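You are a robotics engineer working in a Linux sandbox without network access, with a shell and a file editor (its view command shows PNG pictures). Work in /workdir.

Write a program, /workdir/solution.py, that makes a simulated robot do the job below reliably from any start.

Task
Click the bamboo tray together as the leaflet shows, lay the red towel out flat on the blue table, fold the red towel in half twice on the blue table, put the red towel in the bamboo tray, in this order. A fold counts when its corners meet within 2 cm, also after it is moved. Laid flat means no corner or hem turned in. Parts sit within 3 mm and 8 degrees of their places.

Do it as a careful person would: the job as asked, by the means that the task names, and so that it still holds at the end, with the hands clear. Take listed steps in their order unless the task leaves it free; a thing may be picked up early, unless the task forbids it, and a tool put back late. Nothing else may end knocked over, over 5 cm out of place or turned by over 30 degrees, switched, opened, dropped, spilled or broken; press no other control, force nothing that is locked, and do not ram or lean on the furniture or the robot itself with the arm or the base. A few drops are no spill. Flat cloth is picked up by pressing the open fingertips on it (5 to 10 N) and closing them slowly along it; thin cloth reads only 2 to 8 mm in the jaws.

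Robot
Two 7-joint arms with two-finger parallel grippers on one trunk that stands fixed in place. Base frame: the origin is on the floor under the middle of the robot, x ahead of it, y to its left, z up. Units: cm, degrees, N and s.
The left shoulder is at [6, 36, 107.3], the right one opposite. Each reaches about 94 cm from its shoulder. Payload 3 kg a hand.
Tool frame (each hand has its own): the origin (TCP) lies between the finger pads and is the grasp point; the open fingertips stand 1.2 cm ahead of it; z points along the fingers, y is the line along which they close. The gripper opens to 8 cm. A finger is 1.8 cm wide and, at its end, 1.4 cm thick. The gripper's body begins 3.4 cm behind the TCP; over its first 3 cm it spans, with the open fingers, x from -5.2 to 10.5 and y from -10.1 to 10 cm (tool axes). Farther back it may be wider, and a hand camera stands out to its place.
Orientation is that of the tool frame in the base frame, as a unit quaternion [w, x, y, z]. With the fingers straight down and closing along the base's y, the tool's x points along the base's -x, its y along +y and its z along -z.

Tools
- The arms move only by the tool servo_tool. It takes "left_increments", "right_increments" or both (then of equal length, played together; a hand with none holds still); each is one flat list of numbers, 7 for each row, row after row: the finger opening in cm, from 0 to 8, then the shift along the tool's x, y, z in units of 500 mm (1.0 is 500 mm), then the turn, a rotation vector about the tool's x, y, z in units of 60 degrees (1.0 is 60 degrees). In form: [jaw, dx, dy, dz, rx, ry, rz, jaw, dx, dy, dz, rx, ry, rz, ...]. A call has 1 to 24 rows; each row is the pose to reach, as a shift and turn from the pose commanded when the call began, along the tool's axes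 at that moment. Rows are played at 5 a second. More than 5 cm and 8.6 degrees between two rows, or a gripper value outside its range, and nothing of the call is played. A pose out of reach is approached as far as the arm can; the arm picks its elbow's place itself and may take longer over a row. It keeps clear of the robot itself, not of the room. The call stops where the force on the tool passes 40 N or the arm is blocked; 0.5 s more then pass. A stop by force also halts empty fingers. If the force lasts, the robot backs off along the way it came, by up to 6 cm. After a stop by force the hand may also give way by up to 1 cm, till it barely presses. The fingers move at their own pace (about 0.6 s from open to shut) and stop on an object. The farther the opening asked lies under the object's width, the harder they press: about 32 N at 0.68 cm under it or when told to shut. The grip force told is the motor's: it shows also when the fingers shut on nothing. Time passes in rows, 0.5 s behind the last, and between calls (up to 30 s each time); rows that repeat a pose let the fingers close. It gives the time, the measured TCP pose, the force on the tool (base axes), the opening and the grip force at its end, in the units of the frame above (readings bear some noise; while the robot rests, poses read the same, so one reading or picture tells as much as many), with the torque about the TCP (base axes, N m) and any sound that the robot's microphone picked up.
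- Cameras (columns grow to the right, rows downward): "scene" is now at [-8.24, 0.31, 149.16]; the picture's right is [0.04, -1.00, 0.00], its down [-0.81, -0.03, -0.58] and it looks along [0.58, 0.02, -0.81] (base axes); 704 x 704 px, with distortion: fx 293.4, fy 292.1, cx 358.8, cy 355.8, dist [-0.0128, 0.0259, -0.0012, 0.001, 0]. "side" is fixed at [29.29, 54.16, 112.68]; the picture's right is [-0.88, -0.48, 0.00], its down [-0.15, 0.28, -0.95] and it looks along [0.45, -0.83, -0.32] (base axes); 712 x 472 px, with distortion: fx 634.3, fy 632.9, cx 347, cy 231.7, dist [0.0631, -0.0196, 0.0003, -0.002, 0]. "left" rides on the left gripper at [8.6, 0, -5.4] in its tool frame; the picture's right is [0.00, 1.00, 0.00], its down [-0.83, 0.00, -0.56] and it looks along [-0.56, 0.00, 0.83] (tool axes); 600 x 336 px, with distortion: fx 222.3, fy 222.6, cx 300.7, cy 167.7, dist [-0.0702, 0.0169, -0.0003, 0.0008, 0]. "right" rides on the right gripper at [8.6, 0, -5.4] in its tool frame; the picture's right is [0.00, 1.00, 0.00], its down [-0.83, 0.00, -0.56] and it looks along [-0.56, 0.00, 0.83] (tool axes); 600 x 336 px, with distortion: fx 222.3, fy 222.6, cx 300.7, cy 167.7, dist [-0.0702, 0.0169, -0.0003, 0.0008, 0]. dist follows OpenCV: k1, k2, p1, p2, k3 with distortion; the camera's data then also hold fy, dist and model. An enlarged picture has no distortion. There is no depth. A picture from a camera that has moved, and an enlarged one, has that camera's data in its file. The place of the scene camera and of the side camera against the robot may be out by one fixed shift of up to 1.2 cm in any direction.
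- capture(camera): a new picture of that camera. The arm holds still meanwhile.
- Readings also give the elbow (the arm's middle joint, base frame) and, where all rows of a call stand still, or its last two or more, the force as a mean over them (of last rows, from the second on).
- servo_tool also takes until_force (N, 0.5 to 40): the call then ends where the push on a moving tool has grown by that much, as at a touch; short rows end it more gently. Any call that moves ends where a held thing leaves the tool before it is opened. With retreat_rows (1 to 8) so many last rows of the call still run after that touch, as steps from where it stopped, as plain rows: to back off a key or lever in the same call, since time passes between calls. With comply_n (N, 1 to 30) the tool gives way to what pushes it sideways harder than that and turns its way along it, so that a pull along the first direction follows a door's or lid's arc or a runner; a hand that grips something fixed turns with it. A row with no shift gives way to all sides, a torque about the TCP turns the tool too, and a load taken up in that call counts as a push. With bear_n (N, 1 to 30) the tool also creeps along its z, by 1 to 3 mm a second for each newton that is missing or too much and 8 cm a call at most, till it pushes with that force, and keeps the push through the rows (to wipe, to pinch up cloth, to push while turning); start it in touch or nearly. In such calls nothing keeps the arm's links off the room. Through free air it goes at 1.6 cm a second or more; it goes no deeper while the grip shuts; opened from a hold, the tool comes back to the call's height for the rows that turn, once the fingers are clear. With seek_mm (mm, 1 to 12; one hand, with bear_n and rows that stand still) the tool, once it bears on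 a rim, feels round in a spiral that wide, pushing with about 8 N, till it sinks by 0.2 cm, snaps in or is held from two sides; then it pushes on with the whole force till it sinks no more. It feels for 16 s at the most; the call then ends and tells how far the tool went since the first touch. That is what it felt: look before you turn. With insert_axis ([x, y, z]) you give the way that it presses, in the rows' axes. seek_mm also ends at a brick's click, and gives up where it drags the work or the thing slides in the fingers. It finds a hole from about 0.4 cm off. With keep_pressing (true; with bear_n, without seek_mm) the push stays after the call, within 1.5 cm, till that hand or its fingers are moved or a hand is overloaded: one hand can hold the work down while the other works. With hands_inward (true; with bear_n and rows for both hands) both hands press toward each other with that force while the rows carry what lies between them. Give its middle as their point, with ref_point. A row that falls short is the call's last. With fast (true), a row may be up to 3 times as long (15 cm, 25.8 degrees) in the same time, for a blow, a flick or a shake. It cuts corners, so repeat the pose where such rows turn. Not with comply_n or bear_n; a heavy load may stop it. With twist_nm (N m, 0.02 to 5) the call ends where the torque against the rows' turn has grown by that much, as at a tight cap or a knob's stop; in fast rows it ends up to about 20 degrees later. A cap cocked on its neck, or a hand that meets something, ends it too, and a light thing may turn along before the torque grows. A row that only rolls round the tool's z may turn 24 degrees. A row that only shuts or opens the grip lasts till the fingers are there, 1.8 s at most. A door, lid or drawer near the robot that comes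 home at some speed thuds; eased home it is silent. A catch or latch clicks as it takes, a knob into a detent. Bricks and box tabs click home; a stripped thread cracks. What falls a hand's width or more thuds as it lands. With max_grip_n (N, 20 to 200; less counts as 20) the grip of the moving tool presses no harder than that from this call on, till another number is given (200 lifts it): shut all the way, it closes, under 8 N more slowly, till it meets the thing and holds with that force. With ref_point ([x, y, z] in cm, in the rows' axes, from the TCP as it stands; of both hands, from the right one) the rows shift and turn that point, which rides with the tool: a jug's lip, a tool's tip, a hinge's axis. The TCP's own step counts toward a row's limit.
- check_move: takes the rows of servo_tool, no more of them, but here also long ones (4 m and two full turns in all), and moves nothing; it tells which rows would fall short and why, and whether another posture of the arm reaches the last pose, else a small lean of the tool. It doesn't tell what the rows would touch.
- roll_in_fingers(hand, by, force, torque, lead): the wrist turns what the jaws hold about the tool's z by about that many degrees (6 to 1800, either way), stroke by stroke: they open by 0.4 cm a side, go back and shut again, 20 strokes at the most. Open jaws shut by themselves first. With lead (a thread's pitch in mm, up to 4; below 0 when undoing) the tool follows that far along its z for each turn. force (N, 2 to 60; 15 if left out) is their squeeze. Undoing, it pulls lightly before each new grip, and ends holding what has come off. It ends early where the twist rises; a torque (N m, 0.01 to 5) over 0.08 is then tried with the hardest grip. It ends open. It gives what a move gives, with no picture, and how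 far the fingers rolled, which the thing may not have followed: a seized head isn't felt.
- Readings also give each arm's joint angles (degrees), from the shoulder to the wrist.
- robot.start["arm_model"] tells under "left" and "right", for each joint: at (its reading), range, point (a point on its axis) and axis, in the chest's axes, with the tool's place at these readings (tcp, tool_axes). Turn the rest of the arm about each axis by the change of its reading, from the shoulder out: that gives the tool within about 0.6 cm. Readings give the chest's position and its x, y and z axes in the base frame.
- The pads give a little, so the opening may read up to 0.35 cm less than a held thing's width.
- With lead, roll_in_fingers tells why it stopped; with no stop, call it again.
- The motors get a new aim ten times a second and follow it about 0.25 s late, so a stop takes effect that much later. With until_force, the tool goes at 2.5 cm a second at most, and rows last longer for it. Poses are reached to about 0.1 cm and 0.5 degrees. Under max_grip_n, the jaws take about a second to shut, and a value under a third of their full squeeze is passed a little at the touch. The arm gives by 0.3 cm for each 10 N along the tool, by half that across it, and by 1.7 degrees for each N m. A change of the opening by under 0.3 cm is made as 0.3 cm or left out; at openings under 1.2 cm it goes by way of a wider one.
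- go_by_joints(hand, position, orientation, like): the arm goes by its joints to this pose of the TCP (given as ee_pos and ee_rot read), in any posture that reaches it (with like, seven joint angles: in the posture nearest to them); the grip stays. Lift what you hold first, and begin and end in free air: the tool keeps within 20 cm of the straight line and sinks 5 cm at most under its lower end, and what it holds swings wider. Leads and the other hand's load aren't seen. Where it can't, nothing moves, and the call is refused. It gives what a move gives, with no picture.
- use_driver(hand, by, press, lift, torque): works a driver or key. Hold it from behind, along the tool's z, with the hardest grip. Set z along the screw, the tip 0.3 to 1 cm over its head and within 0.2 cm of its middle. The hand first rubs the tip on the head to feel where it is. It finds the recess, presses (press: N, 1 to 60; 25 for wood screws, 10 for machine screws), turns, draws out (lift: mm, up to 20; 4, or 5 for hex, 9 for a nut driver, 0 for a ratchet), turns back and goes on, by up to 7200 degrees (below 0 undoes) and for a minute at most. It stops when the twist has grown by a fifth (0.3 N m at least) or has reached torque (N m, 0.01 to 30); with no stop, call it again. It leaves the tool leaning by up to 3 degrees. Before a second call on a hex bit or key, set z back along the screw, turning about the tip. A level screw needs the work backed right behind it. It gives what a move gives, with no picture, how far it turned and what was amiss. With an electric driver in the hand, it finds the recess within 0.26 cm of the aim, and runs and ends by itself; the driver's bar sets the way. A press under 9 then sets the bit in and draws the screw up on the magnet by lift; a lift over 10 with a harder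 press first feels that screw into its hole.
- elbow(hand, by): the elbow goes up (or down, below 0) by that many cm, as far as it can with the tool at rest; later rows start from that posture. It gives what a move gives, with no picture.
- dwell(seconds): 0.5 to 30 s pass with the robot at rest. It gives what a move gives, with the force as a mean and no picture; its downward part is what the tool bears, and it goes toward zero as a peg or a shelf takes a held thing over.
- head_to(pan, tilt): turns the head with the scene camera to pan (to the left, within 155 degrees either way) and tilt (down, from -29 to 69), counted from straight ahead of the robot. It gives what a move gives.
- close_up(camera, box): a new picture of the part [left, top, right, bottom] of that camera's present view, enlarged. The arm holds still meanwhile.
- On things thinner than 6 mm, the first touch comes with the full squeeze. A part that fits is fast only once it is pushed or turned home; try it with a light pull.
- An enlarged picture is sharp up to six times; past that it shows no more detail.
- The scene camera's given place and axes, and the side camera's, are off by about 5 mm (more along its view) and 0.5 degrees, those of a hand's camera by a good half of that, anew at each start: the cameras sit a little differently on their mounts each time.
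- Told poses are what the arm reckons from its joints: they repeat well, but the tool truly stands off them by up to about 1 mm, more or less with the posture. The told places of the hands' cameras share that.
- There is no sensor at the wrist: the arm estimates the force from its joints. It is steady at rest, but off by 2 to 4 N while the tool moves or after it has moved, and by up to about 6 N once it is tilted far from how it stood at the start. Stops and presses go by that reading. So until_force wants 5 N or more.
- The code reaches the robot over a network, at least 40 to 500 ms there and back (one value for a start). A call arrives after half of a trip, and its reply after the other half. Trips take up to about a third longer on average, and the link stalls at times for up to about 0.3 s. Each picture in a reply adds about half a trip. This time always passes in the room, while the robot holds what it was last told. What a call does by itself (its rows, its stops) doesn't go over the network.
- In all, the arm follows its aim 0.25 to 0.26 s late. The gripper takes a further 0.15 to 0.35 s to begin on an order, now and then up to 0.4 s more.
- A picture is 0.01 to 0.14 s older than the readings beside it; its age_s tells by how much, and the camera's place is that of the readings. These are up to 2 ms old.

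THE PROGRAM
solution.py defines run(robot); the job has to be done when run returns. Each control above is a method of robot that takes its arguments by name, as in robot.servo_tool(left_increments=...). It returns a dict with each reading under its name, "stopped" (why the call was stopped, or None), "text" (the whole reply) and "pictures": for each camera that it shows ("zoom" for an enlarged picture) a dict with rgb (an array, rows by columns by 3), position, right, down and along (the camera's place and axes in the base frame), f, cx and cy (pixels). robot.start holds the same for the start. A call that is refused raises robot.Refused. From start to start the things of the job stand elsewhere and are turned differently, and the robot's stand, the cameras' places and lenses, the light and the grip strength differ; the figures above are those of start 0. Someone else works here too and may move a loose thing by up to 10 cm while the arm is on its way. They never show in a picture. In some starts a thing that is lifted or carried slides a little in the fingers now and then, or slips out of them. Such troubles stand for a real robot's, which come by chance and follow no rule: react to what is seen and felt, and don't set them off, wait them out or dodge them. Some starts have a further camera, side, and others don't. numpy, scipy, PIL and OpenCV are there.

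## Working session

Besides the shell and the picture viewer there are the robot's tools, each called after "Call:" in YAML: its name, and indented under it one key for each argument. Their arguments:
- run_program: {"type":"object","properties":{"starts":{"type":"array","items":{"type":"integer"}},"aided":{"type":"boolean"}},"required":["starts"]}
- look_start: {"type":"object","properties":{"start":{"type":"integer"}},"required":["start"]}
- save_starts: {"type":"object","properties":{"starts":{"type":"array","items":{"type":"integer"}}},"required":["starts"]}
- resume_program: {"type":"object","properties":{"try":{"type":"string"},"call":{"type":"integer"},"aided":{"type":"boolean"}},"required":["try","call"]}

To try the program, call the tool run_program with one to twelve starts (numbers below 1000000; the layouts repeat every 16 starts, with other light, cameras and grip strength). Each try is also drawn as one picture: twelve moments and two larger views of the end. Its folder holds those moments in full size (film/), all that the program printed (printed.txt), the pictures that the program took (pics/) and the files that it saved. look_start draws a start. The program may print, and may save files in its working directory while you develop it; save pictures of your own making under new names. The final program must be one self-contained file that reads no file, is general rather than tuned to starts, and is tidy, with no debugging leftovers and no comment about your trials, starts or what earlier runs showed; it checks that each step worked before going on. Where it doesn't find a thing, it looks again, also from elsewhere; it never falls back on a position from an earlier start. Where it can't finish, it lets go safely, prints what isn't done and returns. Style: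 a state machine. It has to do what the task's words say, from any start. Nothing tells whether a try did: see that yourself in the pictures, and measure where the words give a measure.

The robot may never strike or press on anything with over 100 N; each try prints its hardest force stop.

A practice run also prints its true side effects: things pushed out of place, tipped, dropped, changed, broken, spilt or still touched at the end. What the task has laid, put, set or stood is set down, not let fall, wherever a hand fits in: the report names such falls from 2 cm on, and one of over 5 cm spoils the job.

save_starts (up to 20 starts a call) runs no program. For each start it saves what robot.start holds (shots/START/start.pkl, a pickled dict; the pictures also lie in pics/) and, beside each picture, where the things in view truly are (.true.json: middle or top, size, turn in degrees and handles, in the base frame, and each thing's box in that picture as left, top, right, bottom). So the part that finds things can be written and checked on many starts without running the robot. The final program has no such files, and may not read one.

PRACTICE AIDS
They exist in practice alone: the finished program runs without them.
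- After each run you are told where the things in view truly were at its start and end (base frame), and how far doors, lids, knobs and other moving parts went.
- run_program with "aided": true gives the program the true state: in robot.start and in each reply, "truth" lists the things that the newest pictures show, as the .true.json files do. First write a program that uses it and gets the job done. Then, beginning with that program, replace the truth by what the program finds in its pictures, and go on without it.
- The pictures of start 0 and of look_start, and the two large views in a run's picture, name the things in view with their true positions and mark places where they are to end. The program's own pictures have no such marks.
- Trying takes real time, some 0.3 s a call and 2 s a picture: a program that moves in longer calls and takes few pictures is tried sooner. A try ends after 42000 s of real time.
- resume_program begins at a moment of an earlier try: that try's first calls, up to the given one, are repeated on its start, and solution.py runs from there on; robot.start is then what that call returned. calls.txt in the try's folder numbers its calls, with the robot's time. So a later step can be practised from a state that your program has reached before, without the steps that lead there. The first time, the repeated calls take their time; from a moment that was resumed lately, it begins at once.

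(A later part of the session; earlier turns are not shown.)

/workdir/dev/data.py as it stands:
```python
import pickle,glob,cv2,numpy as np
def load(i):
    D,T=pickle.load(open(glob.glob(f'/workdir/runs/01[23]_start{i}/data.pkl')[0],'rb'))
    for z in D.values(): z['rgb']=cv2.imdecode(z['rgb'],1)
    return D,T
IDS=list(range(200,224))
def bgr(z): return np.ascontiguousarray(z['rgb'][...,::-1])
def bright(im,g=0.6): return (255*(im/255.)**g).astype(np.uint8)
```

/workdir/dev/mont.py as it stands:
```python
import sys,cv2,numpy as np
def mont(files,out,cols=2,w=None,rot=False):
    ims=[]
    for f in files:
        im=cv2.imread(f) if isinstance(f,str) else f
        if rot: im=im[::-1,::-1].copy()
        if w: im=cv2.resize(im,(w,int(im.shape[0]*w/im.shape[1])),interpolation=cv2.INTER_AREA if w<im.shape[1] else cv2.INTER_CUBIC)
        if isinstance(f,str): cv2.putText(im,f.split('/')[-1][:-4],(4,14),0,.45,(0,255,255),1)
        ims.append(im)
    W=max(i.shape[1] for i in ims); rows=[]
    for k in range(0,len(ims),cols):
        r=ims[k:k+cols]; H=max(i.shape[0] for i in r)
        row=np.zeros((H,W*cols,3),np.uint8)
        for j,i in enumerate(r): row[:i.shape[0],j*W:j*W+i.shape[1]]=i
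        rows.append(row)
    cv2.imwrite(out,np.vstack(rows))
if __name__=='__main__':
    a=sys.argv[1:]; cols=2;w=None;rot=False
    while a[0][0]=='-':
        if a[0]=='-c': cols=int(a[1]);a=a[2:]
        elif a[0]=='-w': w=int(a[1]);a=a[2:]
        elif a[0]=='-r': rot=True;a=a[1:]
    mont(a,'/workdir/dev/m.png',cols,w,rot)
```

```bash
cd /workdir && cat src/h_assembly.py
```

```text
# ---------------------------------------------------------------- putting the tray together

def top_grip(kind, along=0.0):
    """The tool in the frame of a standing part that it holds from above."""
    return hand_at((along, 0, SHAPES[kind].high[2] - 0.5), 0)


class Assembly(Workplace):
    """The states that click the parts into the tray. The right hand does the work, the left helps."""

    @property
    def kind(self):
        """The part of the leaflet's next step."""
        return next(kind for k, (kind, _) in enumerate(SITES) if k not in self.seated)

    def parts_in(self, view, inside):
        """The loose parts that a view shows on the table, or inside the tray, as (score, kind, pose)."""
        def on_open_table(points):
            local = carry(inverse(self.leaflet), points)
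            return on_table(self.table, points, 0.5) & ((local[..., 0] < -1) | (np.abs(local[..., 1]) > 25))

        if inside:
            kinds, known = [self.kind], self.seated_parts()
            where = spot(self.tray), TOP + FLOOR, lambda points: in_tray(self.tray, points)
        else:
            kinds = sorted((kind for k, (kind, _) in enumerate(SITES) if k not in self.seated), key="block".__eq__)
            known = self.seated_parts() + [(TRAY, self.tray)]
            where = spot(self.table) + 30 * X, TOP, on_open_table
        found = []
        for kind in kinds:
            pose, score = find_part(view, kind, *where, known)
            if score > 0.6 and (kind == self.kind or score < 1): log("  seen", view.n, kind, score, *(() if pose is None else (spot(pose), is_lying(pose), versus(view, kind, pose))))  #DEV
            if score > 0.7:
                red = sample(view.colour("towel"), view.project(carry(pose, SHAPES[kind].core))).mean()
                if red > 0.03: log("  red", red)  #DEV
                found.append((score * (red < 0.12), kind, pose))
                known = known + [(SHAPES[kind], pose)]
        return found

    def looks_for_parts(self):
        """Ever wider looks for the parts; each gives what it shows and the score that ends the search."""
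        (x, y, _), front, middle = spot(self.tray), self.front, self.table[1, 3]
        yield self.parts_in(self.eyes.scene((front, front + 48), (middle - 36, middle + 26)), False), SURE
        yield self.parts_in(self.eyes.scene((x - 20, x + 20), (y - 20, y + 20)), True), SURE
        for aside in (-36, 36):
            yield self.parts_in(self.eyes.scene((front, front + 60), (middle + aside - 32, middle + aside + 32)), False), 1.1
        for heading in (270, 200) if self.kind != "rail" else ():
            self.arms.travel({"right": looking_at((front + 26, middle - 6, TOP), 38, heading, 0)})
            yield self.parts_in(self.eyes.hand("right"), False), 1.15

    def find_parts(self):
        """Find the next part; if it shows nowhere, the towel may lie on it."""
        self.arms.park(jaw=8.0)
        self.follow_tray()
        seen, best = [], 0
        for found, enough in self.looks_for_parts():
            seen = sorted(seen + found, key=lambda item: (item[1] != self.kind, -item[0]))
            best = max([score for score, kind, _ in seen if kind == self.kind], default=0)
            if best > enough:
                break
        self.loose = []
        for _, kind, pose in seen:
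            if all(np.linalg.norm(middle_of(kind, pose) - middle_of(*other)) > 2.5 for other in self.loose):
                self.loose.append((kind, pose))
        return self.draw_tray_near if best > (SURE if self.kind == "rail" else 0.8) else self.draw_towel_aside

    def draw_tray_near(self):
        """Slide the tray toward the robot if its far side is out of easy reach."""
        def effort(tray):
            return max(min(strain("right", tray @ site @ flip @ top_grip(kind)) for flip in (np.eye(4), HALF_TURN))
                       for k, (kind, site) in enumerate(SITES) if k not in self.seated)

        log("  effort", effort(self.tray))  #DEV
        if effort(self.tray) > 0.05 and not in_tray(self.tray, spot(self.loose[0][1])):
            options = [(3 * effort(tray) + 0.02 * np.linalg.norm(way), tray)
                       for way in cells((-20, 0), (-6, 7), 2.0) for tray in [shift(*way) @ self.tray]
                       if on_table(self.table, carry(tray, TRAY_BODY.corners), 1).all()]
            for cost, tray in sorted(options, key=lambda item: item[0]):
                if cost < 3 * effort(self.tray) and self.way_is_clear(tray):
                    log("  slide", spot(self.tray), spot(tray), effort(tray))  #DEV
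                    self.slide_tray(tray)
                    break
        return self.pick

    def plan_grasp(self, pose, lift=0.0):
        """The best way to take the next part: the tool's pose, the opening, and the part's pose in the tool."""
        kind, lying = self.kind, is_lying(pose)
        others = self.surroundings(self.loose[1:]) + [(TRAY_WALLS, self.tray)] + self.seated_parts()
        shape, middle, heading = SHAPES[kind], middle_of(kind, pose), bearing(pose[:3, 0])
        opening = {"rail": 3.6, "board": 7.2, "block": 6.2}[kind] if lying else 3.6
        height = middle[2] - shape.high[1] + TIP + 0.15 + lift if lying else pose[2, 3] + shape.high[2] - 0.5
        tilts = (0, 8, -8, 16, -16, 24, -24, 32, -32) if not lying else (0, 8, -8) if kind == "rail" else (0,)
        hand, options = hand_shape(opening), []
        for flip, along, lean, tilt in itertools.product((0, 180), (0, 1.2, -1.2, 2.4, -2.4), (0, 10, -10, 20, -20), tilts):
            if lying and (along < 0 or lean < 0):
                continue
            corner = 0.9 * abs(np.sin(np.radians(lean))) + lying * (opening / 2 + 1.4) * abs(np.sin(np.radians(tilt)))
            square = hand_at((*middle[:2], height + corner), heading + flip) @ shift(along, 0, 0)
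            tool = square @ turn(X, tilt) @ turn(Y, -lean)
            cost = strain("right", tool) + abs(along) / shape.high[0] + abs(lean) / 50 + abs(tilt) / (30 - 20 * lying)
            options.append((cost + abs(winding("right", tool)) / 2000, tool, inverse(square @ turn(Y, -lean)) @ pose))
        best = (np.inf, None, None)
        for cost, tool, held in sorted(options, key=lambda item: item[0]):
            if cost >= best[0]:
                break
            room = min(gap(hand, tool, others), carry(tool, hand.prisms[0].corners)[:, 2].min() - TOP)
            cost += 2 * max(0, 1.2 - room) + 5 * max(0, 0.3 - room)
            if cost < best[0]:
                best = (cost, tool, held)
                self.dev = (cost, room)  #DEV
        log("  grasp", np.array(self.dev), spot(best[1]), slant(best[1]), winding("right", best[1]))  #DEV
        return best[1], opening, best[2]

    def pick(self):
        """Look at the next part from close by, take it and lift it."""
        arms, kind, pose = self.arms, self.kind, self.loose[0][1]
        tool, opening, _ = self.plan_grasp(pose)
        aside = tool[:3, 1] * np.sign(tool[:3, 1] @ (shoulder("right") - spot(tool))) * [1, 1, 0]
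        arms.travel({"right": shift(*(4.5 * aside + 9 * Z)) @ tool}, jaw=opening)
        view = self.eyes.hand("right")
        hidden = [self.own_hand()] + [(SHAPES[other], at) for other, at in self.loose[1:]]
        floor = TOP + FLOOR * in_tray(self.tray, spot(pose))
        colour = part_colour(view, kind, spot(pose), floor)
        pose, score = search(view, SHAPES[kind], [slid(pose, (0, 0, yaw)) for yaw in range(-12, 13, 3)],
                             cells((-2, 2.1), (-2, 2.1), 0.25), colour, 0.25, 2, hidden)
        log("  close", view.n, score, difference(self.loose[0][1], pose)[[0, 1, 5]], versus(view, kind, pose))  #DEV
        if score < SURE:
            near = spot(self.loose[0][1])
            other, merit = find_part(view, kind, near, floor, lambda points: np.linalg.norm(points - near, axis=-1) < 18,
                                     hidden + self.seated_parts() + [(TRAY, self.tray)] * (floor == TOP))
            log("  anew", merit, *(() if other is None else (spot(other), is_lying(other), versus(view, kind, other))))  #DEV
            if merit > max(SURE, score + 0.2):
                self.loose[0] = kind, other
                return self.pick
            if score < 0.75:
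                return self.find_parts
        around = view.project(middle_of(kind, pose) + cells((-5, 5), (-5, 5), 0.5, -0.6))
        tool, opening, held = self.plan_grasp(pose, 0.35 * (sample(view.colour("towel"), around).mean() > 0.03))
        above = tool @ shift(0, 0, -5)
        arms.travel({"right": above}, height=above[2, 3] + 4, step=4.5)
        if not arms.move("right", tool, step=1.5, until_force=10):
            raise Trouble(f"the fingers do not get down round the {kind}")
        arms.grip(["right"], 0)
        across = {"rail": 1.0}.get(kind, SHAPES[kind].high[2]) if is_lying(pose) else 1.3
        log("  gripped", arms.width("right"), arms.reading["right_finger_force"], arms.force("right"))  #DEV
        if abs(arms.width("right") - across) > 0.35:
            arms.grip(["right"], opening)
            raise Trouble(f"the {kind} is not squarely in the fingers")
        self.held = held
        arms.move("right", raised(tool, 1.5), raised(shift(*(aside * 1.5)) @ tool, 9), step=3)
        self.check_hold()
        return self.stand_up if is_lying(pose) else self.align

    def check_hold(self):
        if self.arms.width("right") < 0.6:
            raise Trouble(f"the {self.kind} has slipped out of the fingers")

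    def stand_up(self):
        """Turn a lying part upright: the left hand takes its end and rolls it, the right takes it anew."""
        arms, kind = self.arms, self.kind
        shape = SHAPES[kind]
        way = np.sign(self.held[0, 0])                       # the part's x along the tool's x, or against it
        level = hand_at((self.front + 15, -6, TOP + 17), -75)
        flat = motion(np.r_[0, 0, 0, 0, np.degrees(np.arcsin(way * self.held[2, 0])), 0])
        arms.travel({"right": level @ flat}, step=6)
        part = arms.pose("right") @ self.held @ (np.eye(4) if way > 0 else HALF_TURN)
        reach = shape.high[0] - 1.1
        hold = shift(-reach, 0, 2.7 if kind == "rail" else shape.middle[2]) @ turn(Y, 90) @ HALF_TURN
        roll = -90 * np.sign(part[:3, 2] @ np.cross(level[:3, 0], Z))
        lying = part @ shift(*shape.middle) @ turn(X, -4 * np.sign(part[2, 1]) * (kind == "rail")) @ shift(*-shape.middle)
        left = lying @ hold
        ready = turn(left[:3, 2], roll) @ left
        ready = placed(ready, spot(left) - 12 * left[:3, 2])
        arms.travel({"left": hand_at(spot(ready) + [0, 12, 8], 180)}, jaw=4.5)
        if not (arms.move("left", ready, step=9) and arms.move("left", left @ shift(0, 0, -5), step=9)
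                and arms.move("left", left, step=2.5, rest=1)):
            raise Trouble("the left hand does not reach the part")
        arms.grip(["left"], 0)
        log("  left holds", arms.width("left"), arms.force("left"), arms.force("right"))  #DEV
        if abs(arms.width("left") - 1.3) > 0.35:
            raise Trouble(f"the left hand has missed the {kind}")
        arms.grip(["right"], 8.0)
        self.held = None
        upright = placed(ready, spot(left))
        right = upright @ inverse(hold) @ top_grip(kind, max(0, 4.5 - reach))
        arms.move("right", raised(right, 4))
        arms.move("left", upright, step=9, rest=1)
        arms.move("right", right, jaw=4.0, step=1.5, rest=1)
        arms.grip(["right"], 0)
        log("  right holds", arms.width("right"), arms.force("left"), arms.force("right"))  #DEV
        if abs(arms.width("right") - 1.3) > 0.35:
            raise Trouble(f"the right hand has missed the {kind}")
        self.held = inverse(arms.pose("right")) @ arms.pose("left") @ inverse(hold)
        arms.grip(["left"], 4.5)
        arms.move("left", upright @ shift(0, 0, -10), hand_at(spot(ready) + [0, 12, 8], 180), step=9)
        return self.align

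    def held_in(self, view):
        """The held part's pose in the tool as the hand's camera shows it; it may have slid in the fingers."""
        tool, hidden, fits = self.arms.pose("right"), [self.own_hand()], []
        for along, pitch in itertools.product((0, 0.3, -0.3, 0.9, -0.9), (0, 8, -8)):
            def held(n):
                return motion([along + n[0], n[1], n[2], 0, pitch + n[3], 0]) @ self.held

            numbers, (share,) = fit(lambda n: [(view, view.camera, SHAPES[self.kind], tool @ held(n), hidden)],
                                    np.array([0.5, 0.1, 0.4, 3] if pitch else [0.5, 0.1, 0.1, 0.25]), (14, 6, 3, 2))
            fits.append((share - 0.02 * abs(along) - 0.12 * bool(pitch), held(numbers)))
        share, held = max(fits, key=lambda item: item[0])
        log("  held", view.n, share, difference(np.eye(4), held @ inverse(self.held))[[0, 1, 2, 4]], "before", versus(view, self.kind, tool @ self.held), "after", versus(view, self.kind, tool @ held))  #DEV
        pickle.dump((view.n, self.kind, self.held, self.tray), open("held.pkl", "ab"))  #DEV
        if share < 0.4:
            raise Trouble(f"the {self.kind} sits askew in the fingers")
        return held

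    def align(self):
        """Carry the held part to its place, and see from high and from low how the tray and the part stand."""
        arms, kind = self.arms, self.kind

        def cost(item):
            tool = self.tray @ item[1] @ inverse(self.held)
            crowded = max(0, 1 - gap(hand_shape(2), tool, self.surroundings(self.loose[1:])))
            unwinding = abs(winding("right", tool) - winding("right", arms.pose("right")))
            return strain("right", tool) + 3 * crowded + unwinding / 900

        def look(aside, height):
            inward = unit((spot(self.tray) - spot(self.tray @ site)) * [1, 1, 0])
            goal = placed(self.tray @ site, spot(self.tray @ site) * [1, 1, 0] + aside * inward + (TOP + RIM + height) * Z)
            arms.travel({"right": goal @ inverse(self.held)}, height=TOP + 13, step=6)
            self.check_hold()
            return self.eyes.hand("right")

        def hidden():
            return [self.own_hand(), (SHAPES[kind], arms.pose("right") @ self.held), *self.seated_parts()]

        self.site = min(((k, site @ flip) for k, (other, site) in enumerate(SITES) for flip in (np.eye(4), HALF_TURN)
                         if other == kind and k not in self.seated), key=cost)
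        site = self.site[1]
        self.tray = self.tray_in(look(10, 12), hidden())
        view = look(4, 3.5)
        self.held = self.held_in(view)
        numbers, (share,) = fit(lambda n: [(view, view.camera, TRAY_WITH_PINS, slid(self.tray, n), hidden())],
                                np.array([0.2, 0.2, 0.5]), (6, 4, 2.5, 2))
        self.tray = slid(self.tray, numbers)
        log("  low", share, numbers, versus(view, "tray", self.tray))  #DEV
        return self.insert if share > 0.4 else self.align

    def enter_slot(self, site):
        """Dip one corner into the slot, bring it up against its side and its end, and swing the rest in after it."""
        arms, length, grip = self.arms, SHAPES[self.kind].high[0], inverse(self.held)
        end = np.sign(grip[0, 3] + 0.5 * grip[0, 0])
        side = np.sign(site[:3, 1] @ (shoulder("right") - spot(site)))

        def dipped(depth, back, aside, roll, rise=0.8):
            """The tool's pose with the leading corner that deep and that far from its place."""
            corner = np.array([end * length, side * 0.6, 0])
            return (site @ shift(*(corner + [-end * back, -side * aside, RIM - FLOOR - depth]))
                    @ turn(Y, end * np.degrees(rise / length)) @ turn(X, -side * roll) @ shift(*-corner) @ grip)

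        arms.move("right", dipped(-1.5, 0.7, 0.3, 10), dipped(-0.4, 0.7, 0.3, 10), step=2, rest=2)
        arms.move("right", dipped(0.27, 0.7, 0.3, 10), dipped(0.3, 0.7, 0.3, 10), dipped(0.42, 0.7, -0.2, 10),
                  *(dipped(0.7 - roll / 40, 0.7, -0.15, roll) for roll in (8, 6, 4, 2, 0)),
                  dipped(0.7, -0.2, -0.05, 0), step=0.17)
        log("  slid", difference(dipped(0.7, -0.2, -0.05, 0), arms.pose("right")), arms.force("right"))  #DEV
        arms.move("right", *(dipped(0.7, -0.2, -0.05, 0, rise) for rise in np.linspace(0.7, 0, 8)),
                  dipped(1.6, -0.1, -0.05, 0, 0), step=0.2, until_force=12)
        log("  swung", difference(dipped(1.6, -0.1, -0.05, 0, 0), arms.pose("right")), arms.force("right"))  #DEV
        arms.play({"right": [(0, arms.pose("right"))] * 5}, bear_n=12)

    def enter_pins(self, site):
        """Lower the rail's feet onto the pins, feeling round if they land on top, and press till it clicks."""
        arms, home, clicks = self.arms, site @ inverse(self.held), self.arms.clicks
        arms.move("right", raised(home, 2.5), raised(home, 1.5), step=2, rest=2)
        arms.move("right", raised(home, 0.55), step=0.2, until_force=5)
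        log("  eased", difference(home, arms.pose("right")), arms.force("right"))  #DEV
        if arms.pose("right")[2, 3] > home[2, 3] + 0.68:
            arms.play({"right": [(0, arms.pose("right"))] * 3}, bear_n=10, seek_mm=3, insert_axis=(-home[2, :3]).tolist())
            log("  sought", difference(home, arms.pose("right")), arms.force("right"), extra(arms.reading))  #DEV
        for force in (12, 22, 30):
            if arms.clicks == clicks and arms.pose("right")[2, 3] < home[2, 3] + 0.75:
                arms.play({"right": [(0, arms.pose("right"))] * 6}, bear_n=force)
                log("  pressed", force, difference(home, arms.pose("right")), arms.force("right"))  #DEV
        if arms.clicks == clicks and arms.pose("right")[2, 3] < home[2, 3] + 0.4:
            arms.move("right", raised(arms.pose("right"), -1.6), step=0.08)
            log("  forced", difference(home, arms.pose("right")), arms.force("right"))  #DEV
        if arms.clicks == clicks:
            raise Trouble("the rail has not clicked home")

    def insert(self):
        """Put the held part in, check that it is home and let go of it."""
        arms, kind = self.arms, self.kind
        index, site = self.site[0], self.tray @ self.site[1]
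        if kind == "rail":
            self.enter_pins(site)
        else:
            self.enter_slot(site)
            log("  home", difference(site @ inverse(self.held), arms.pose("right")), arms.force("right"))  #DEV
            if abs(difference(site, arms.pose("right") @ self.held)[2]) > 0.35:
                raise Trouble(f"the {kind} has not gone down into its slot")
        arms.grip(["right"], 4.0)
        self.held = None
        self.seated.append(index)
        arms.rise(["right"], 8)
        view = self.eyes.hand("right")  #DEV
        log("  seated", view.n, versus(view, kind, site), versus(view, "tray", self.tray))  #DEV
        return self.carry_on

    def put_part_down(self):
        """Set a part that a hand still holds down in the tray, or under the left hand on the table."""
        arms = self.arms
        holding = [hand for hand in HANDS if arms.jaw[hand] == 0 and arms.width(hand) > 0.6]
        if "right" in holding and self.held is not None:
            if arms.pose("left")[2, 2] > -0.5:
                arms.grip(["left"], 5.0)
                arms.move("left", arms.pose("left") @ shift(0, 0, -12))
            arms.move("right", raised(arms.pose("right"), 4), step=1)
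            if arms.width("right") > 0.6 and arms.reading["stopped"] is None:
                heading = wrap(bearing(self.tray[:3, 0]), 200, 180)
                arms.travel({"right": hand_at(spot(self.tray) + 9 * Z, heading)}, height=TOP + 14, step=6)
            holding = ["right"]
        for hand in holding[::-1]:
            arms.move(hand, placed(arms.pose(hand), [*spot(arms.pose(hand))[:2], TOP + 1.5]), step=0.5, until_force=6)
            arms.grip([hand], min(8.0, arms.width(hand) + 2.5))
            arms.move(hand, arms.pose(hand) @ shift(0, 0, -6), step=2)
        self.held = None
```

Call:
run_program:
  starts: [112,113,115,116,117,120,121,123,124,125,126,127]
  aided: true

```text
start 112: the program ran to its end; ended at 120 s after 58 calls; force stops 0; side effects: none; picture: runs/018_start112/film.png
truly, at the start (base frame, cm): bamboo tray middle [73.0, -53.0, 75.7], turned -104.0 degrees; back board middle [76.8, -27.6, 76.6], turned -92.0 degrees; name block middle [67.9, -29.5, 76.1], turned -69.0 degrees; black side rail middle [76.1, -12.9, 74.8], turned -117.0 degrees; black side rail middle [51.1, -20.6, 74.8], turned -170.0 degrees; red towel middle [68.8, 11.5, 74.1], its own corners [[49.5, -12.9, 74.1], [84.3, -14.3, 76.0], [87.9, 34.9, 74.1], [52.5, 37.0, 74.1]], 100% lying open; blue table top [81.5, -15.0, 74.0], turned -90.0 degrees; bamboo tray top [73.0, -53.0, 74.6], turned -104.0 degrees
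truly, at the end (base frame, cm): bamboo tray middle [67.2, -49.3, 75.7], turned -105.0 degrees; back board middle [82.1, -53.2, 77.2], turned -104.0 degrees; name block middle [67.9, -29.5, 76.1], turned -69.0 degrees; black side rail middle [76.1, -12.9, 74.8], turned -117.0 degrees; black side rail middle [51.1, -20.6, 74.8], turned -170.0 degrees; red towel middle [68.8, 11.5, 74.1], its own corners [[49.5, -12.9, 74.1], [84.3, -14.3, 76.0], [87.9, 34.9, 74.1], [52.5, 37.0, 74.1]], 100% lying open; blue table top [81.5, -15.0, 74.0], turned -90.0 degrees; bamboo tray top [67.2, -49.3, 74.6], turned -105.0 degrees
find_parts: the tray is not where it was
find_parts: the tray is not where it was
find_parts: the tray is not where it was
find_parts: the tray is not where it was
find_parts: the tray is not where it was

start 113: the program ran to its end; ended at 221 s after 125 calls; force stops 0; side effects: none; picture: runs/018_start113/film.png
truly, at the start (base frame, cm): bamboo tray middle [58.2, -40.4, 75.7], turned 73.0 degrees; back board middle [66.3, -9.3, 76.7], turned -92.0 degrees; name block middle [56.6, -13.0, 76.1], turned -89.0 degrees; black side rail middle [74.2, -6.9, 74.8], turned 10.0 degrees; black side rail middle [40.4, -14.1, 75.7], turned -119.0 degrees; red towel middle [53.7, 18.5, 74.1], its own corners [[31.8, -3.6, 74.1], [66.9, -8.9, 74.1], [75.2, 39.6, 74.1], [40.2, 45.7, 74.1]], 100% lying open; blue table top [66.5, -5.0, 74.0], turned -90.0 degrees; bamboo tray top [58.2, -40.4, 74.6], turned 73.0 degrees
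truly, at the end (base frame, cm): bamboo tray middle [57.9, -40.7, 75.7], turned 73.0 degrees; back board middle [43.2, -36.2, 77.2], turned -107.0 degrees; name block middle [72.7, -45.2, 76.7], turned -106.0 degrees; black side rail middle [54.5, -51.9, 78.2], turned -107.0 degrees; black side rail middle [61.3, -29.5, 78.2], turned -107.0 degrees; red towel middle [53.7, 18.4, 74.1], its own corners [[31.8, -3.6, 74.1], [66.8, -9.3, 74.1], [75.2, 39.6, 74.1], [40.2, 45.7, 74.1]], 100% lying open; blue table top [66.5, -5.0, 74.0], turned -90.0 degrees; bamboo tray top [57.9, -40.7, 74.6], turned 73.0 degrees

start 115: the program ran to its end; ended at 143 s after 79 calls; force stops 0; side effects: none; picture: runs/018_start115/film.png
truly, at the start (base frame, cm): bamboo tray middle [64.5, -40.5, 75.7], turned 79.0 degrees; back board middle [78.5, -9.9, 76.6], turned -61.0 degrees; name block middle [50.6, -4.5, 76.2], turned -173.0 degrees; black side rail middle [58.4, -17.8, 74.8], turned -100.0 degrees; red towel middle [64.2, 21.8, 74.2], its own corners [[52.9, -6.9, 74.1], [86.9, 1.2, 74.4], [75.5, 49.8, 74.1], [41.0, 41.4, 74.1]], 100% lying open; blue table top [76.5, -5.0, 74.0], turned -90.0 degrees; bamboo tray top [64.5, -40.5, 74.6], turned 79.0 degrees; leaflet middle [94.9, -18.5, 87.3], turned -90.0 degrees
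truly, at the end (base frame, cm): bamboo tray middle [62.3, -40.6, 75.7], turned 78.0 degrees; back board middle [62.2, -40.3, 77.2], turned -12.0 degrees; name block middle [50.6, -4.5, 76.2], turned -173.0 degrees; black side rail middle [58.4, -17.8, 74.8], turned -100.0 degrees; red towel middle [64.2, 21.8, 74.2], its own corners [[52.9, -6.9, 74.1], [86.9, 1.2, 74.4], [75.5, 49.8, 74.1], [41.0, 41.4, 74.1]], 100% lying open; blue table top [76.5, -5.0, 74.0], turned -90.0 degrees; bamboo tray top [62.3, -40.6, 74.6], turned 78.0 degrees
pick: the board has slipped out of the fingers
insert: the board has not gone down into its slot
find_parts: the tray is not where it was
find_parts: the tray is not where it was

start 116: the program ran to its end; ended at 135 s after 62 calls; force stops 0; side effects: none; picture: runs/018_start116/film.png
truly, at the start (base frame, cm): bamboo tray middle [60.2, -40.1, 75.7], turned 30.0 degrees; back board middle [67.3, -5.2, 76.6], turned -83.0 degrees; name block middle [72.2, -3.0, 76.1], turned -103.0 degrees; black side rail middle [46.3, -0.1, 74.8], turned -93.0 degrees; black side rail middle [57.2, -9.5, 74.8], turned 180.0 degrees; red towel middle [59.0, 20.1, 75.9], its own corners [[49.6, 30.2, 76.2], [51.1, 10.4, 74.1], [70.0, 12.7, 74.5], [70.1, 26.8, 74.1]], 23% lying open; blue table top [71.5, 0.0, 74.0], turned -90.0 degrees; bamboo tray top [60.2, -40.1, 74.6], turned 30.0 degrees; leaflet middle [92.3, 0.7, 87.3], turned -95.0 degrees
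truly, at the end (base frame, cm): bamboo tray middle [60.2, -40.1, 75.7], turned 30.0 degrees; back board middle [55.5, -34.5, 77.2], turned -151.0 degrees; name block middle [72.2, -3.0, 76.1], turned -103.0 degrees; black side rail middle [46.3, -0.1, 74.8], turned -93.0 degrees; black side rail middle [57.2, -9.5, 74.8], turned 180.0 degrees; red towel middle [59.0, 20.1, 75.9], its own corners [[49.6, 30.2, 76.2], [51.1, 10.4, 74.1], [70.0, 12.7, 74.5], [70.1, 26.8, 74.1]], 23% lying open; blue table top [71.5, 0.0, 74.0], turned -90.0 degrees; bamboo tray top [60.2, -40.1, 74.6], turned 30.0 degrees
align: a hand was stopped on its way: stopped in row 5 (right hand): the held thing left the tool; the commanded pose is now the measured one
align: a hand was stopped on its way: stopped in row 4 (right hand): the held thing left the tool; the commanded pose is now the measured one

start 117: the program ran to its end; ended at 134 s after 72 calls; force stops 0; side effects: none; picture: runs/018_start117/film.png
truly, at the start (base frame, cm): bamboo tray middle [57.3, -37.8, 75.7], turned 75.0 degrees; back board middle [73.8, -6.5, 76.6], turned -96.0 degrees; name block middle [67.5, -9.2, 76.1], turned -56.0 degrees; black side rail middle [49.1, -0.9, 74.8], turned -136.0 degrees; black side rail middle [54.4, -14.7, 74.8], turned 115.0 degrees; red towel middle [57.6, 24.2, 74.1], its own corners [[47.7, -5.0, 75.8], [81.3, 4.8, 75.2], [67.5, 52.7, 74.1], [33.5, 42.6, 73.8]], 100% lying open; blue table top [71.5, 0.0, 74.0], turned -90.0 degrees; bamboo tray top [57.3, -37.8, 74.6], turned 75.0 degrees
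truly, at the end (base frame, cm): bamboo tray middle [57.1, -38.2, 75.7], turned 75.0 degrees; back board middle [42.3, -34.1, 77.2], turned -106.0 degrees; name block middle [72.0, -42.2, 76.7], turned -105.0 degrees; black side rail middle [49.1, -0.9, 74.8], turned -136.0 degrees; black side rail middle [54.4, -14.7, 74.8], turned 115.0 degrees; red towel middle [57.6, 24.2, 74.1], its own corners [[47.7, -5.0, 75.8], [81.3, 4.8, 75.2], [67.5, 52.7, 74.1], [33.5, 42.6, 73.8]], 100% lying open; blue table top [71.5, 0.0, 74.0], turned -90.0 degrees; bamboo tray top [57.1, -38.2, 74.6], turned 75.0 degrees
find_parts: the tray is not where it was
find_parts: the tray is not where it was
find_parts: the tray is not where it was
find_parts: the tray is not where it was
find_parts: the tray is not where it was

start 120: the program ran to its end; ended at 81 s after 47 calls; force stops 0; side effects: none; picture: runs/018_start120/film.png
truly, at the start (base frame, cm): bamboo tray middle [63.9, -47.9, 75.7], turned -11.0 degrees; back board middle [70.4, -18.9, 76.6], turned -84.0 degrees; name block middle [79.3, -24.4, 76.1], turned 34.0 degrees; black side rail middle [43.3, -19.7, 74.8], turned 38.0 degrees; black side rail middle [61.4, -16.2, 74.8], turned 142.0 degrees; red towel middle [60.0, 10.6, 74.1], its own corners [[48.7, -18.4, 74.1], [82.8, -10.1, 74.1], [71.3, 38.5, 74.1], [36.8, 30.2, 74.1]], 100% lying open; blue table top [71.5, -15.0, 74.0], turned -90.0 degrees; bamboo tray top [63.9, -47.9, 74.6], turned -11.0 degrees
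truly, at the end (base frame, cm): bamboo tray middle [64.0, -47.9, 75.7], turned -12.0 degrees; back board middle [67.1, -32.8, 77.2], turned -12.0 degrees; name block middle [79.3, -24.4, 76.1], turned 34.0 degrees; black side rail middle [43.3, -19.7, 74.8], turned 38.0 degrees; black side rail middle [61.4, -16.2, 74.8], turned 142.0 degrees; red towel middle [60.0, 10.6, 74.1], its own corners [[48.7, -18.4, 74.1], [82.7, -10.1, 74.1], [71.3, 38.5, 74.1], [36.8, 30.2, 74.1]], 100% lying open; blue table top [71.5, -15.0, 74.0], turned -90.0 degrees; bamboo tray top [64.0, -47.9, 74.6], turned -12.0 degrees
find_parts: the tray is not where it was
find_parts: the tray is not where it was
find_parts: the tray is not where it was
find_parts: the tray is not where it was
find_parts: the tray is not where it was

start 121: the program ran to its end; ended at 264 s after 147 calls; force stops 0; side effects: none; picture: runs/018_start121/film.png
truly, at the start (base frame, cm): bamboo tray middle [68.0, -25.5, 75.7], turned -89.0 degrees; back board middle [76.1, 1.5, 76.6], turned -78.0 degrees; name block middle [71.4, -9.1, 76.1], turned -176.0 degrees; black side rail middle [64.1, 10.3, 74.8], turned 99.0 degrees; black side rail middle [51.6, -5.8, 75.7], turned -83.0 degrees; red towel middle [64.0, 25.1, 75.9], its own corners [[54.6, 35.2, 76.2], [56.1, 15.4, 74.1], [75.0, 17.7, 74.5], [75.1, 31.8, 74.1]], 23% lying open; blue table top [76.5, 5.0, 74.0], turned -90.0 degrees; bamboo tray top [68.0, -25.5, 74.6], turned -89.0 degrees; leaflet middle [91.2, 11.2, 87.3], turned -93.0 degrees
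truly, at the end (base frame, cm): bamboo tray middle [62.3, -27.8, 75.7], turned -89.0 degrees; back board middle [77.7, -27.4, 77.2], turned -89.0 degrees; name block middle [46.9, -28.0, 76.7], turned -89.0 degrees; black side rail middle [62.5, -39.5, 78.2], turned -89.0 degrees; black side rail middle [62.1, -16.1, 78.2], turned -89.0 degrees; red towel middle [64.0, 25.1, 75.9], its own corners [[54.6, 35.2, 76.2], [56.1, 15.4, 74.1], [75.0, 17.8, 74.5], [75.1, 31.8, 74.1]], 23% lying open; blue table top [76.5, 5.0, 74.0], turned -90.0 degrees; bamboo tray top [62.3, -27.8, 74.6], turned -89.0 degrees; leaflet middle [91.2, 11.2, 87.3], turned -93.0 degrees

start 123: the program ran to its end; ended at 344 s after 174 calls; force stops 0; side effects: none; picture: runs/018_start123/film.png
truly, at the start (base frame, cm): bamboo tray middle [62.7, -31.3, 75.7], turned 179.0 degrees; back board middle [76.5, 0.2, 76.6], turned -80.0 degrees; name block middle [84.3, -12.3, 76.1], turned 156.0 degrees; black side rail middle [63.3, -7.7, 74.8], turned -103.0 degrees; black side rail middle [58.7, 2.6, 74.8], turned -69.0 degrees; red towel middle [64.0, 20.1, 75.9], its own corners [[54.6, 30.2, 76.2], [56.1, 10.4, 74.1], [75.0, 12.7, 74.5], [75.1, 26.8, 74.1]], 23% lying open; blue table top [76.5, 0.0, 74.0], turned -90.0 degrees; bamboo tray top [62.7, -31.3, 74.6], turned 179.0 degrees
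truly, at the end (base frame, cm): bamboo tray middle [62.8, -31.3, 75.7], turned 178.0 degrees; back board middle [62.3, -46.7, 77.2], turned 178.0 degrees; name block middle [63.5, -15.9, 76.7], turned -2.0 degrees; black side rail middle [51.1, -30.9, 78.2], turned 178.0 degrees; black side rail middle [74.5, -31.8, 78.2], turned 178.0 degrees; red towel middle [64.0, 20.1, 75.9], its own corners [[54.6, 30.2, 76.2], [56.1, 10.4, 74.1], [75.0, 12.7, 74.5], [75.1, 26.8, 74.1]], 23% lying open; blue table top [76.5, 0.0, 74.0], turned -90.0 degrees; bamboo tray top [62.8, -31.3, 74.6], turned 178.0 degrees; leaflet middle [100.6, 4.1, 87.3], turned -88.0 degrees
insert: the block has not gone down into its slot

start 124: the program ran to its end; ended at 185 s after 108 calls; force stops 0; side effects: none; picture: runs/018_start124/film.png
truly, at the start (base frame, cm): bamboo tray middle [65.8, -38.8, 75.7], turned 168.0 degrees; back board middle [78.6, -11.7, 76.6], turned -56.0 degrees; name block middle [48.2, 6.2, 76.1], turned -33.0 degrees; black side rail middle [64.0, 1.1, 74.8], turned 69.0 degrees; black side rail middle [62.1, -9.8, 74.8], turned -104.0 degrees; red towel middle [65.4, 23.8, 74.2], its own corners [[56.3, -5.3, 74.1], [89.8, 4.9, 74.1], [74.6, 52.5, 74.1], [40.9, 41.7, 74.1]], 100% lying open; blue table top [76.5, 0.0, 74.0], turned -90.0 degrees; bamboo tray top [65.8, -38.8, 74.6], turned 168.0 degrees
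truly, at the end (base frame, cm): bamboo tray middle [65.4, -38.7, 75.7], turned 168.0 degrees; back board middle [62.3, -53.8, 77.2], turned -11.0 degrees; name block middle [68.6, -23.6, 76.7], turned -12.0 degrees; black side rail middle [64.0, 1.1, 74.8], turned 69.0 degrees; black side rail middle [54.0, -36.3, 78.2], turned 168.0 degrees; red towel middle [65.4, 23.8, 74.2], its own corners [[56.3, -5.3, 74.1], [89.8, 4.9, 74.1], [74.6, 52.5, 74.1], [40.9, 41.7, 74.1]], 100% lying open; blue table top [76.5, 0.0, 74.0], turned -90.0 degrees; bamboo tray top [65.4, -38.7, 74.6], turned 168.0 degrees
find_parts: the tray is not where it was
find_parts: the tray is not where it was
find_parts: the tray is not where it was
find_parts: the tray is not where it was
find_parts: the tray is not where it was

start 125: the program ran to its end; ended at 315 s after 152 calls; force stops 0; side effects: none; picture: runs/018_start125/film.png
truly, at the start (base frame, cm): bamboo tray middle [68.3, -33.5, 75.7], turned -17.0 degrees; back board middle [77.5, -0.6, 76.6], turned -86.0 degrees; name block middle [74.1, 3.6, 76.1], turned 92.0 degrees; black side rail middle [56.3, 10.6, 74.8], turned -84.0 degrees; black side rail middle [56.9, -6.3, 74.8], turned -111.0 degrees; red towel middle [64.0, 25.1, 75.9], its own corners [[54.6, 35.2, 76.2], [56.1, 15.4, 74.1], [75.0, 17.8, 74.5], [75.1, 31.8, 74.1]], 23% lying open; blue table top [76.5, 5.0, 74.0], turned -90.0 degrees; bamboo tray top [68.3, -33.5, 74.6], turned -17.0 degrees
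truly, at the end (base frame, cm): bamboo tray middle [66.5, -33.9, 75.7], turned -18.0 degrees; back board middle [71.2, -19.1, 77.2], turned -17.0 degrees; name block middle [61.9, -48.5, 76.7], turned -18.0 degrees; black side rail middle [55.4, -30.3, 78.2], turned 162.0 degrees; black side rail middle [77.7, -37.4, 78.2], turned 162.0 degrees; red towel middle [64.0, 25.1, 75.9], its own corners [[54.6, 35.2, 76.2], [56.1, 15.4, 74.1], [75.0, 17.8, 74.5], [75.1, 31.8, 74.1]], 23% lying open; blue table top [76.5, 5.0, 74.0], turned -90.0 degrees; bamboo tray top [66.5, -33.9, 74.6], turned -18.0 degrees

start 126: the program ran to its end; ended at 472 s after 253 calls; force stops 0; side effects: none; picture: runs/018_start126/film.png
truly, at the start (base frame, cm): bamboo tray middle [75.2, -42.1, 75.7], turned 173.0 degrees; back board middle [83.8, -10.7, 76.6], turned -94.0 degrees; name block middle [72.6, -15.4, 76.1], turned 92.0 degrees; black side rail middle [58.5, -4.8, 74.8], turned 95.0 degrees; black side rail middle [61.2, -18.7, 74.8], turned -97.0 degrees; red towel middle [66.2, 19.3, 74.1], its own corners [[42.5, 3.4, 69.2], [71.2, -10.8, 74.1], [92.2, 34.5, 74.1], [59.8, 49.0, 74.1]], 100% lying open; blue table top [81.5, -5.0, 74.0], turned -90.0 degrees; bamboo tray top [75.2, -42.1, 74.6], turned 173.0 degrees
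truly, at the end (base frame, cm): bamboo tray middle [65.6, -41.9, 75.7], turned 173.0 degrees; back board middle [63.7, -57.2, 77.2], turned 173.0 degrees; name block middle [67.5, -26.7, 76.7], turned 173.0 degrees; black side rail middle [77.2, -43.4, 78.2], turned -7.0 degrees; black side rail middle [54.0, -40.5, 78.2], turned 173.0 degrees; red towel middle [64.8, 34.1, 73.9], its own corners [[43.4, 20.2, 66.4], [68.3, 3.5, 74.1], [91.5, 47.6, 74.1], [60.7, 63.2, 72.1]], 99% lying open; blue table top [81.5, -5.0, 74.0], turned -90.0 degrees; bamboo tray top [65.6, -41.9, 74.6], turned 173.0 degrees
insert: the block has not gone down into its slot
insert: the block has not gone down into its slot
insert: the block has not gone down into its slot
pick: the rail has slipped out of the fingers

start 127: the program ran to its end; ended at 78 s after 46 calls; force stops 0; side effects: none; picture: runs/018_start127/film.png
truly, at the start (base frame, cm): bamboo tray middle [67.3, -50.5, 75.7], turned -105.0 degrees; back board middle [76.5, -15.5, 76.6], turned -115.0 degrees; name block middle [62.4, -28.2, 76.1], turned 123.0 degrees; black side rail middle [52.8, -10.2, 74.8], turned 79.0 degrees; black side rail middle [48.9, -25.7, 74.8], turned 131.0 degrees; red towel middle [64.0, 5.0, 75.9], its own corners [[54.7, 15.1, 76.2], [56.1, -4.6, 74.1], [75.0, -2.3, 74.5], [75.1, 11.8, 74.1]], 23% lying open; blue table top [76.5, -15.0, 74.0], turned -90.0 degrees; bamboo tray top [67.3, -50.5, 74.6], turned -105.0 degrees
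truly, at the end (base frame, cm): bamboo tray middle [61.5, -48.5, 75.7], turned -106.0 degrees; back board middle [68.8, -50.1, 75.2], turned -108.0 degrees; name block middle [62.4, -28.2, 76.1], turned 123.0 degrees; black side rail middle [52.8, -10.2, 74.8], turned 79.0 degrees; black side rail middle [48.9, -25.7, 74.8], turned 131.0 degrees; red towel middle [64.0, 5.0, 75.9], its own corners [[54.7, 15.1, 76.2], [56.1, -4.6, 74.1], [75.0, -2.3, 74.5], [75.1, 11.8, 74.1]], 23% lying open; blue table top [76.5, -15.0, 74.0], turned -90.0 degrees; bamboo tray top [61.5, -48.5, 74.6], turned -106.0 degrees
align: a hand was stopped on its way: stopped in row 6 (right hand): the held thing left the tool; the commanded pose is now the measured one
find_parts: the tray is not where it was
find_parts: the tray is not where it was
find_parts: the tray is not where it was
```

```bash
cd /workdir/runs && for s in 112 117 120 124 127 115; do echo "--- $s"; grep -E "tray in view|TROUBLE" 018_start$s/log.txt | tail -7 | cut -c1-170; done; cat ../dev/lib.py ../dev/show.py
```

```text
--- 112
 110.9 TROUBLE the tray is not where it was
 110.9   tray in view 17 0.99 [-0.23 -0.2  -0.38] err [-0.35 -0.1  -0.07] yaw 0.4 tilt 0/0.0
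 110.9 TROUBLE the tray is not where it was
 110.9   tray in view 18 0.99 [-0.23 -0.2  -0.39] err [-0.35 -0.1  -0.07] yaw 0.4 tilt 0/0.0
 110.9 TROUBLE the tray is not where it was
 110.9   tray in view 19 0.99 [-0.24 -0.2  -0.39] err [-0.36 -0.1  -0.07] yaw 0.4 tilt 0/0.0
 110.9 TROUBLE the tray is not where it was
--- 117
 127.5 TROUBLE the tray is not where it was
 127.5   tray in view 21 0.08 [  1.47 -11.77 -18.13] err [  5.04 -11.02  -0.07] yaw -17.9 tilt 0/0.0
 127.5 TROUBLE the tray is not where it was
 127.5   tray in view 22 0.08 [  1.51 -11.77 -18.17] err [  5.09 -11.    -0.07] yaw -18.0 tilt 0/0.0
 127.5 TROUBLE the tray is not where it was
 127.5   tray in view 23 0.09 [  1.86 -11.89 -18.14] err [  5.45 -11.01  -0.07] yaw -17.9 tilt 0/0.0
 127.5 TROUBLE the tray is not where it was
--- 120
  75.0 TROUBLE the tray is not where it was
  75.0   tray in view 15 0.41 [-0.05 -0.07 -0.16] err [-0.09  0.29 -0.07] yaw 0.2 tilt 0/0.0
  75.0 TROUBLE the tray is not where it was
  75.0   tray in view 16 0.41 [-0.04 -0.07 -0.19] err [-0.08  0.29 -0.07] yaw 0.1 tilt 0/0.0
  75.0 TROUBLE the tray is not where it was
  75.0   tray in view 17 0.41 [-0.04 -0.07 -0.21] err [-0.08  0.29 -0.07] yaw 0.1 tilt 0/0.0
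  75.0 TROUBLE the tray is not where it was
--- 124
 179.2 TROUBLE the tray is not where it was
 179.2   tray in view 27 0.65 [ 0.15 -0.2   0.12] err [ 0.02 -0.17 -0.07] yaw 0.3 tilt 0/0.0
 179.2 TROUBLE the tray is not where it was
 179.2   tray in view 28 0.65 [ 0.15 -0.2   0.14] err [ 0.02 -0.16 -0.07] yaw 0.4 tilt 0/0.0
 179.2 TROUBLE the tray is not where it was
 179.2   tray in view 29 0.64 [ 0.16 -0.19  0.15] err [ 0.02 -0.16 -0.07] yaw 0.4 tilt 0/0.0
 179.2 TROUBLE the tray is not where it was
--- 127
  72.1 TROUBLE a hand was stopped on its way: stopped in row 6 (right hand): the held thing left the tool; the commanded pose is now the measured one
  74.7   tray in view 13 0.88 [-0.13 -0.03  0.1 ] err [-0.14 -0.2  -0.07] yaw 0.6 tilt 0/0.0
  74.7 TROUBLE the tray is not where it was
  74.7   tray in view 14 0.87 [-0.12 -0.03  0.08] err [-0.13 -0.2  -0.07] yaw 0.6 tilt 0/0.0
  74.7 TROUBLE the tray is not where it was
  74.7   tray in view 15 0.88 [-0.11 -0.03  0.09] err [-0.11 -0.2  -0.07] yaw 0.6 tilt 0/0.0
  74.7 TROUBLE the tray is not where it was
--- 115
  65.3   tray in view 12 1.05 [ 0.2   0.1  -0.04] err [ 0.17  0.04 -0.07] yaw 0.1 tilt 0/0.0
 113.2   tray in view 15 1.52 [0.02 0.01 0.  ] err [-0.02 -0.05 -0.07] yaw 0.2 tilt 0/0.0
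 129.8 TROUBLE the board has not gone down into its slot
 141.3   tray in view 17 0.66 [ 0.23  0.28 -0.17] err [ 0.2   0.04 -0.07] yaw -0.1 tilt 0/0.0
 141.3 TROUBLE the tray is not where it was
 141.3   tray in view 18 0.66 [ 0.22  0.29 -0.14] err [ 0.19  0.05 -0.07] yaw -0.1 tilt 0/0.0
 141.3 TROUBLE the tray is not where it was
import glob,sys,os
sys.path.insert(0,'/workdir/dev')
for _f in sorted(glob.glob('/workdir/src/[a-y]_*.py')): exec(compile(open(_f).read(),_f,'exec'))
from data import *
from mont import mont
def thing(T,name): return [t for t in T if t['name']==name and ('centre' in t or name=='blue table')]
NAMES={'board':'back board','block':'name block','rail':'black side rail'}
np.set_printoptions(precision=2,suppress=True,linewidth=200)
def draw(v,items,k=1,g=0.7):
    im=cv2.resize(bright(v.rgb[...,::-1],g),None,fx=k,fy=k,interpolation=cv2.INTER_CUBIC)
    for sh,pose in items:
        _,uv,_,w=v.outline(sh,pose)
        for p,ww in zip(uv,w): cv2.circle(im,tuple(np.round(((p+.5)*k-.5)*16).astype(int)),12,(0,255,0) if ww>.9 else (0,200,255),-1,cv2.LINE_AA,4)
    return im
def crop(v,im,pt,r,k=1):
    c=v.project(np.array(pt,float))*k; s=r*v.scale(np.array(pt,float))*k
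    return cv2.getRectSubPix(im,(int(2*s),int(2*s)),tuple(map(float,c)))
import pickle
def lastrun(start=None):
    return sorted(glob.glob('/workdir/runs/*_start%s'%('*' if start is None else start)))[-1]
def records(run):
    out={}
    with open(run+'/views.pkl','rb') as f:
        while True:
            try: r=pickle.load(f)
            except EOFError: return out
            out[r['n']]=r
def view_of(r,error=None):
    z=dict(r['pic']); z['rgb']=cv2.imdecode(z['rgb'],1); v=View(z,r['error'] if error is None else error,r['tint']); v.truth=r['truth']; v.n=r['n']; return v
def log(*a): print(*['%.2f'%x if isinstance(x,(float,np.floating)) else x for x in a])
exec(open('/workdir/dev/devtools.py').read().split('DEVNAMES')[0].join(['','']) if 0 else 'DEVNAMES'+open('/workdir/dev/devtools.py').read().split('DEVNAMES',1)[1])
def held_records(run):
    H={}
    with open(run+'/held.pkl','rb') as f:
        while True:
            try: h=pickle.load(f); H[h[0]]=h
            except EOFError: return H
class FakeArms:
    def __init__(s,r): s.r=r
    def pose(s,h): return s.r['pose'][h]
    def width(s,h): return s.r['width'][h]
"""show.py start|runfolder n1 n2 ... [-w width] [-c cols]"""
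from lib import *
a=sys.argv[1:]; w=500;c=3
if '-w' in a: k=a.index('-w'); w=int(a[k+1]); del a[k:k+2]
if '-c' in a: k=a.index('-c'); c=int(a[k+1]); del a[k:k+2]
ims=[]
for x in a:
    if ':' in x:
        s,x=x.split(':'); R=records('/workdir/runs/'+s if '_' in s else lastrun(s)); tag=s
    for n in x.split(','):
        r=R[int(n)]; im=bright(cv2.imdecode(r['pic']['rgb'],1)[...,::-1],.7).copy(); cv2.putText(im,f'{tag}:{n} t={r["t"]:.0f}',(4,18),0,.6,(0,255,255),2); ims.append(im)
mont(ims,'/workdir/dev/m.png',c,w)
```

```bash
cd /workdir/dev && python3 show.py 112:17 117:21 120:15 124:27 127:13 115:17 -w 400 -c 3
```

```text
(no output)
```

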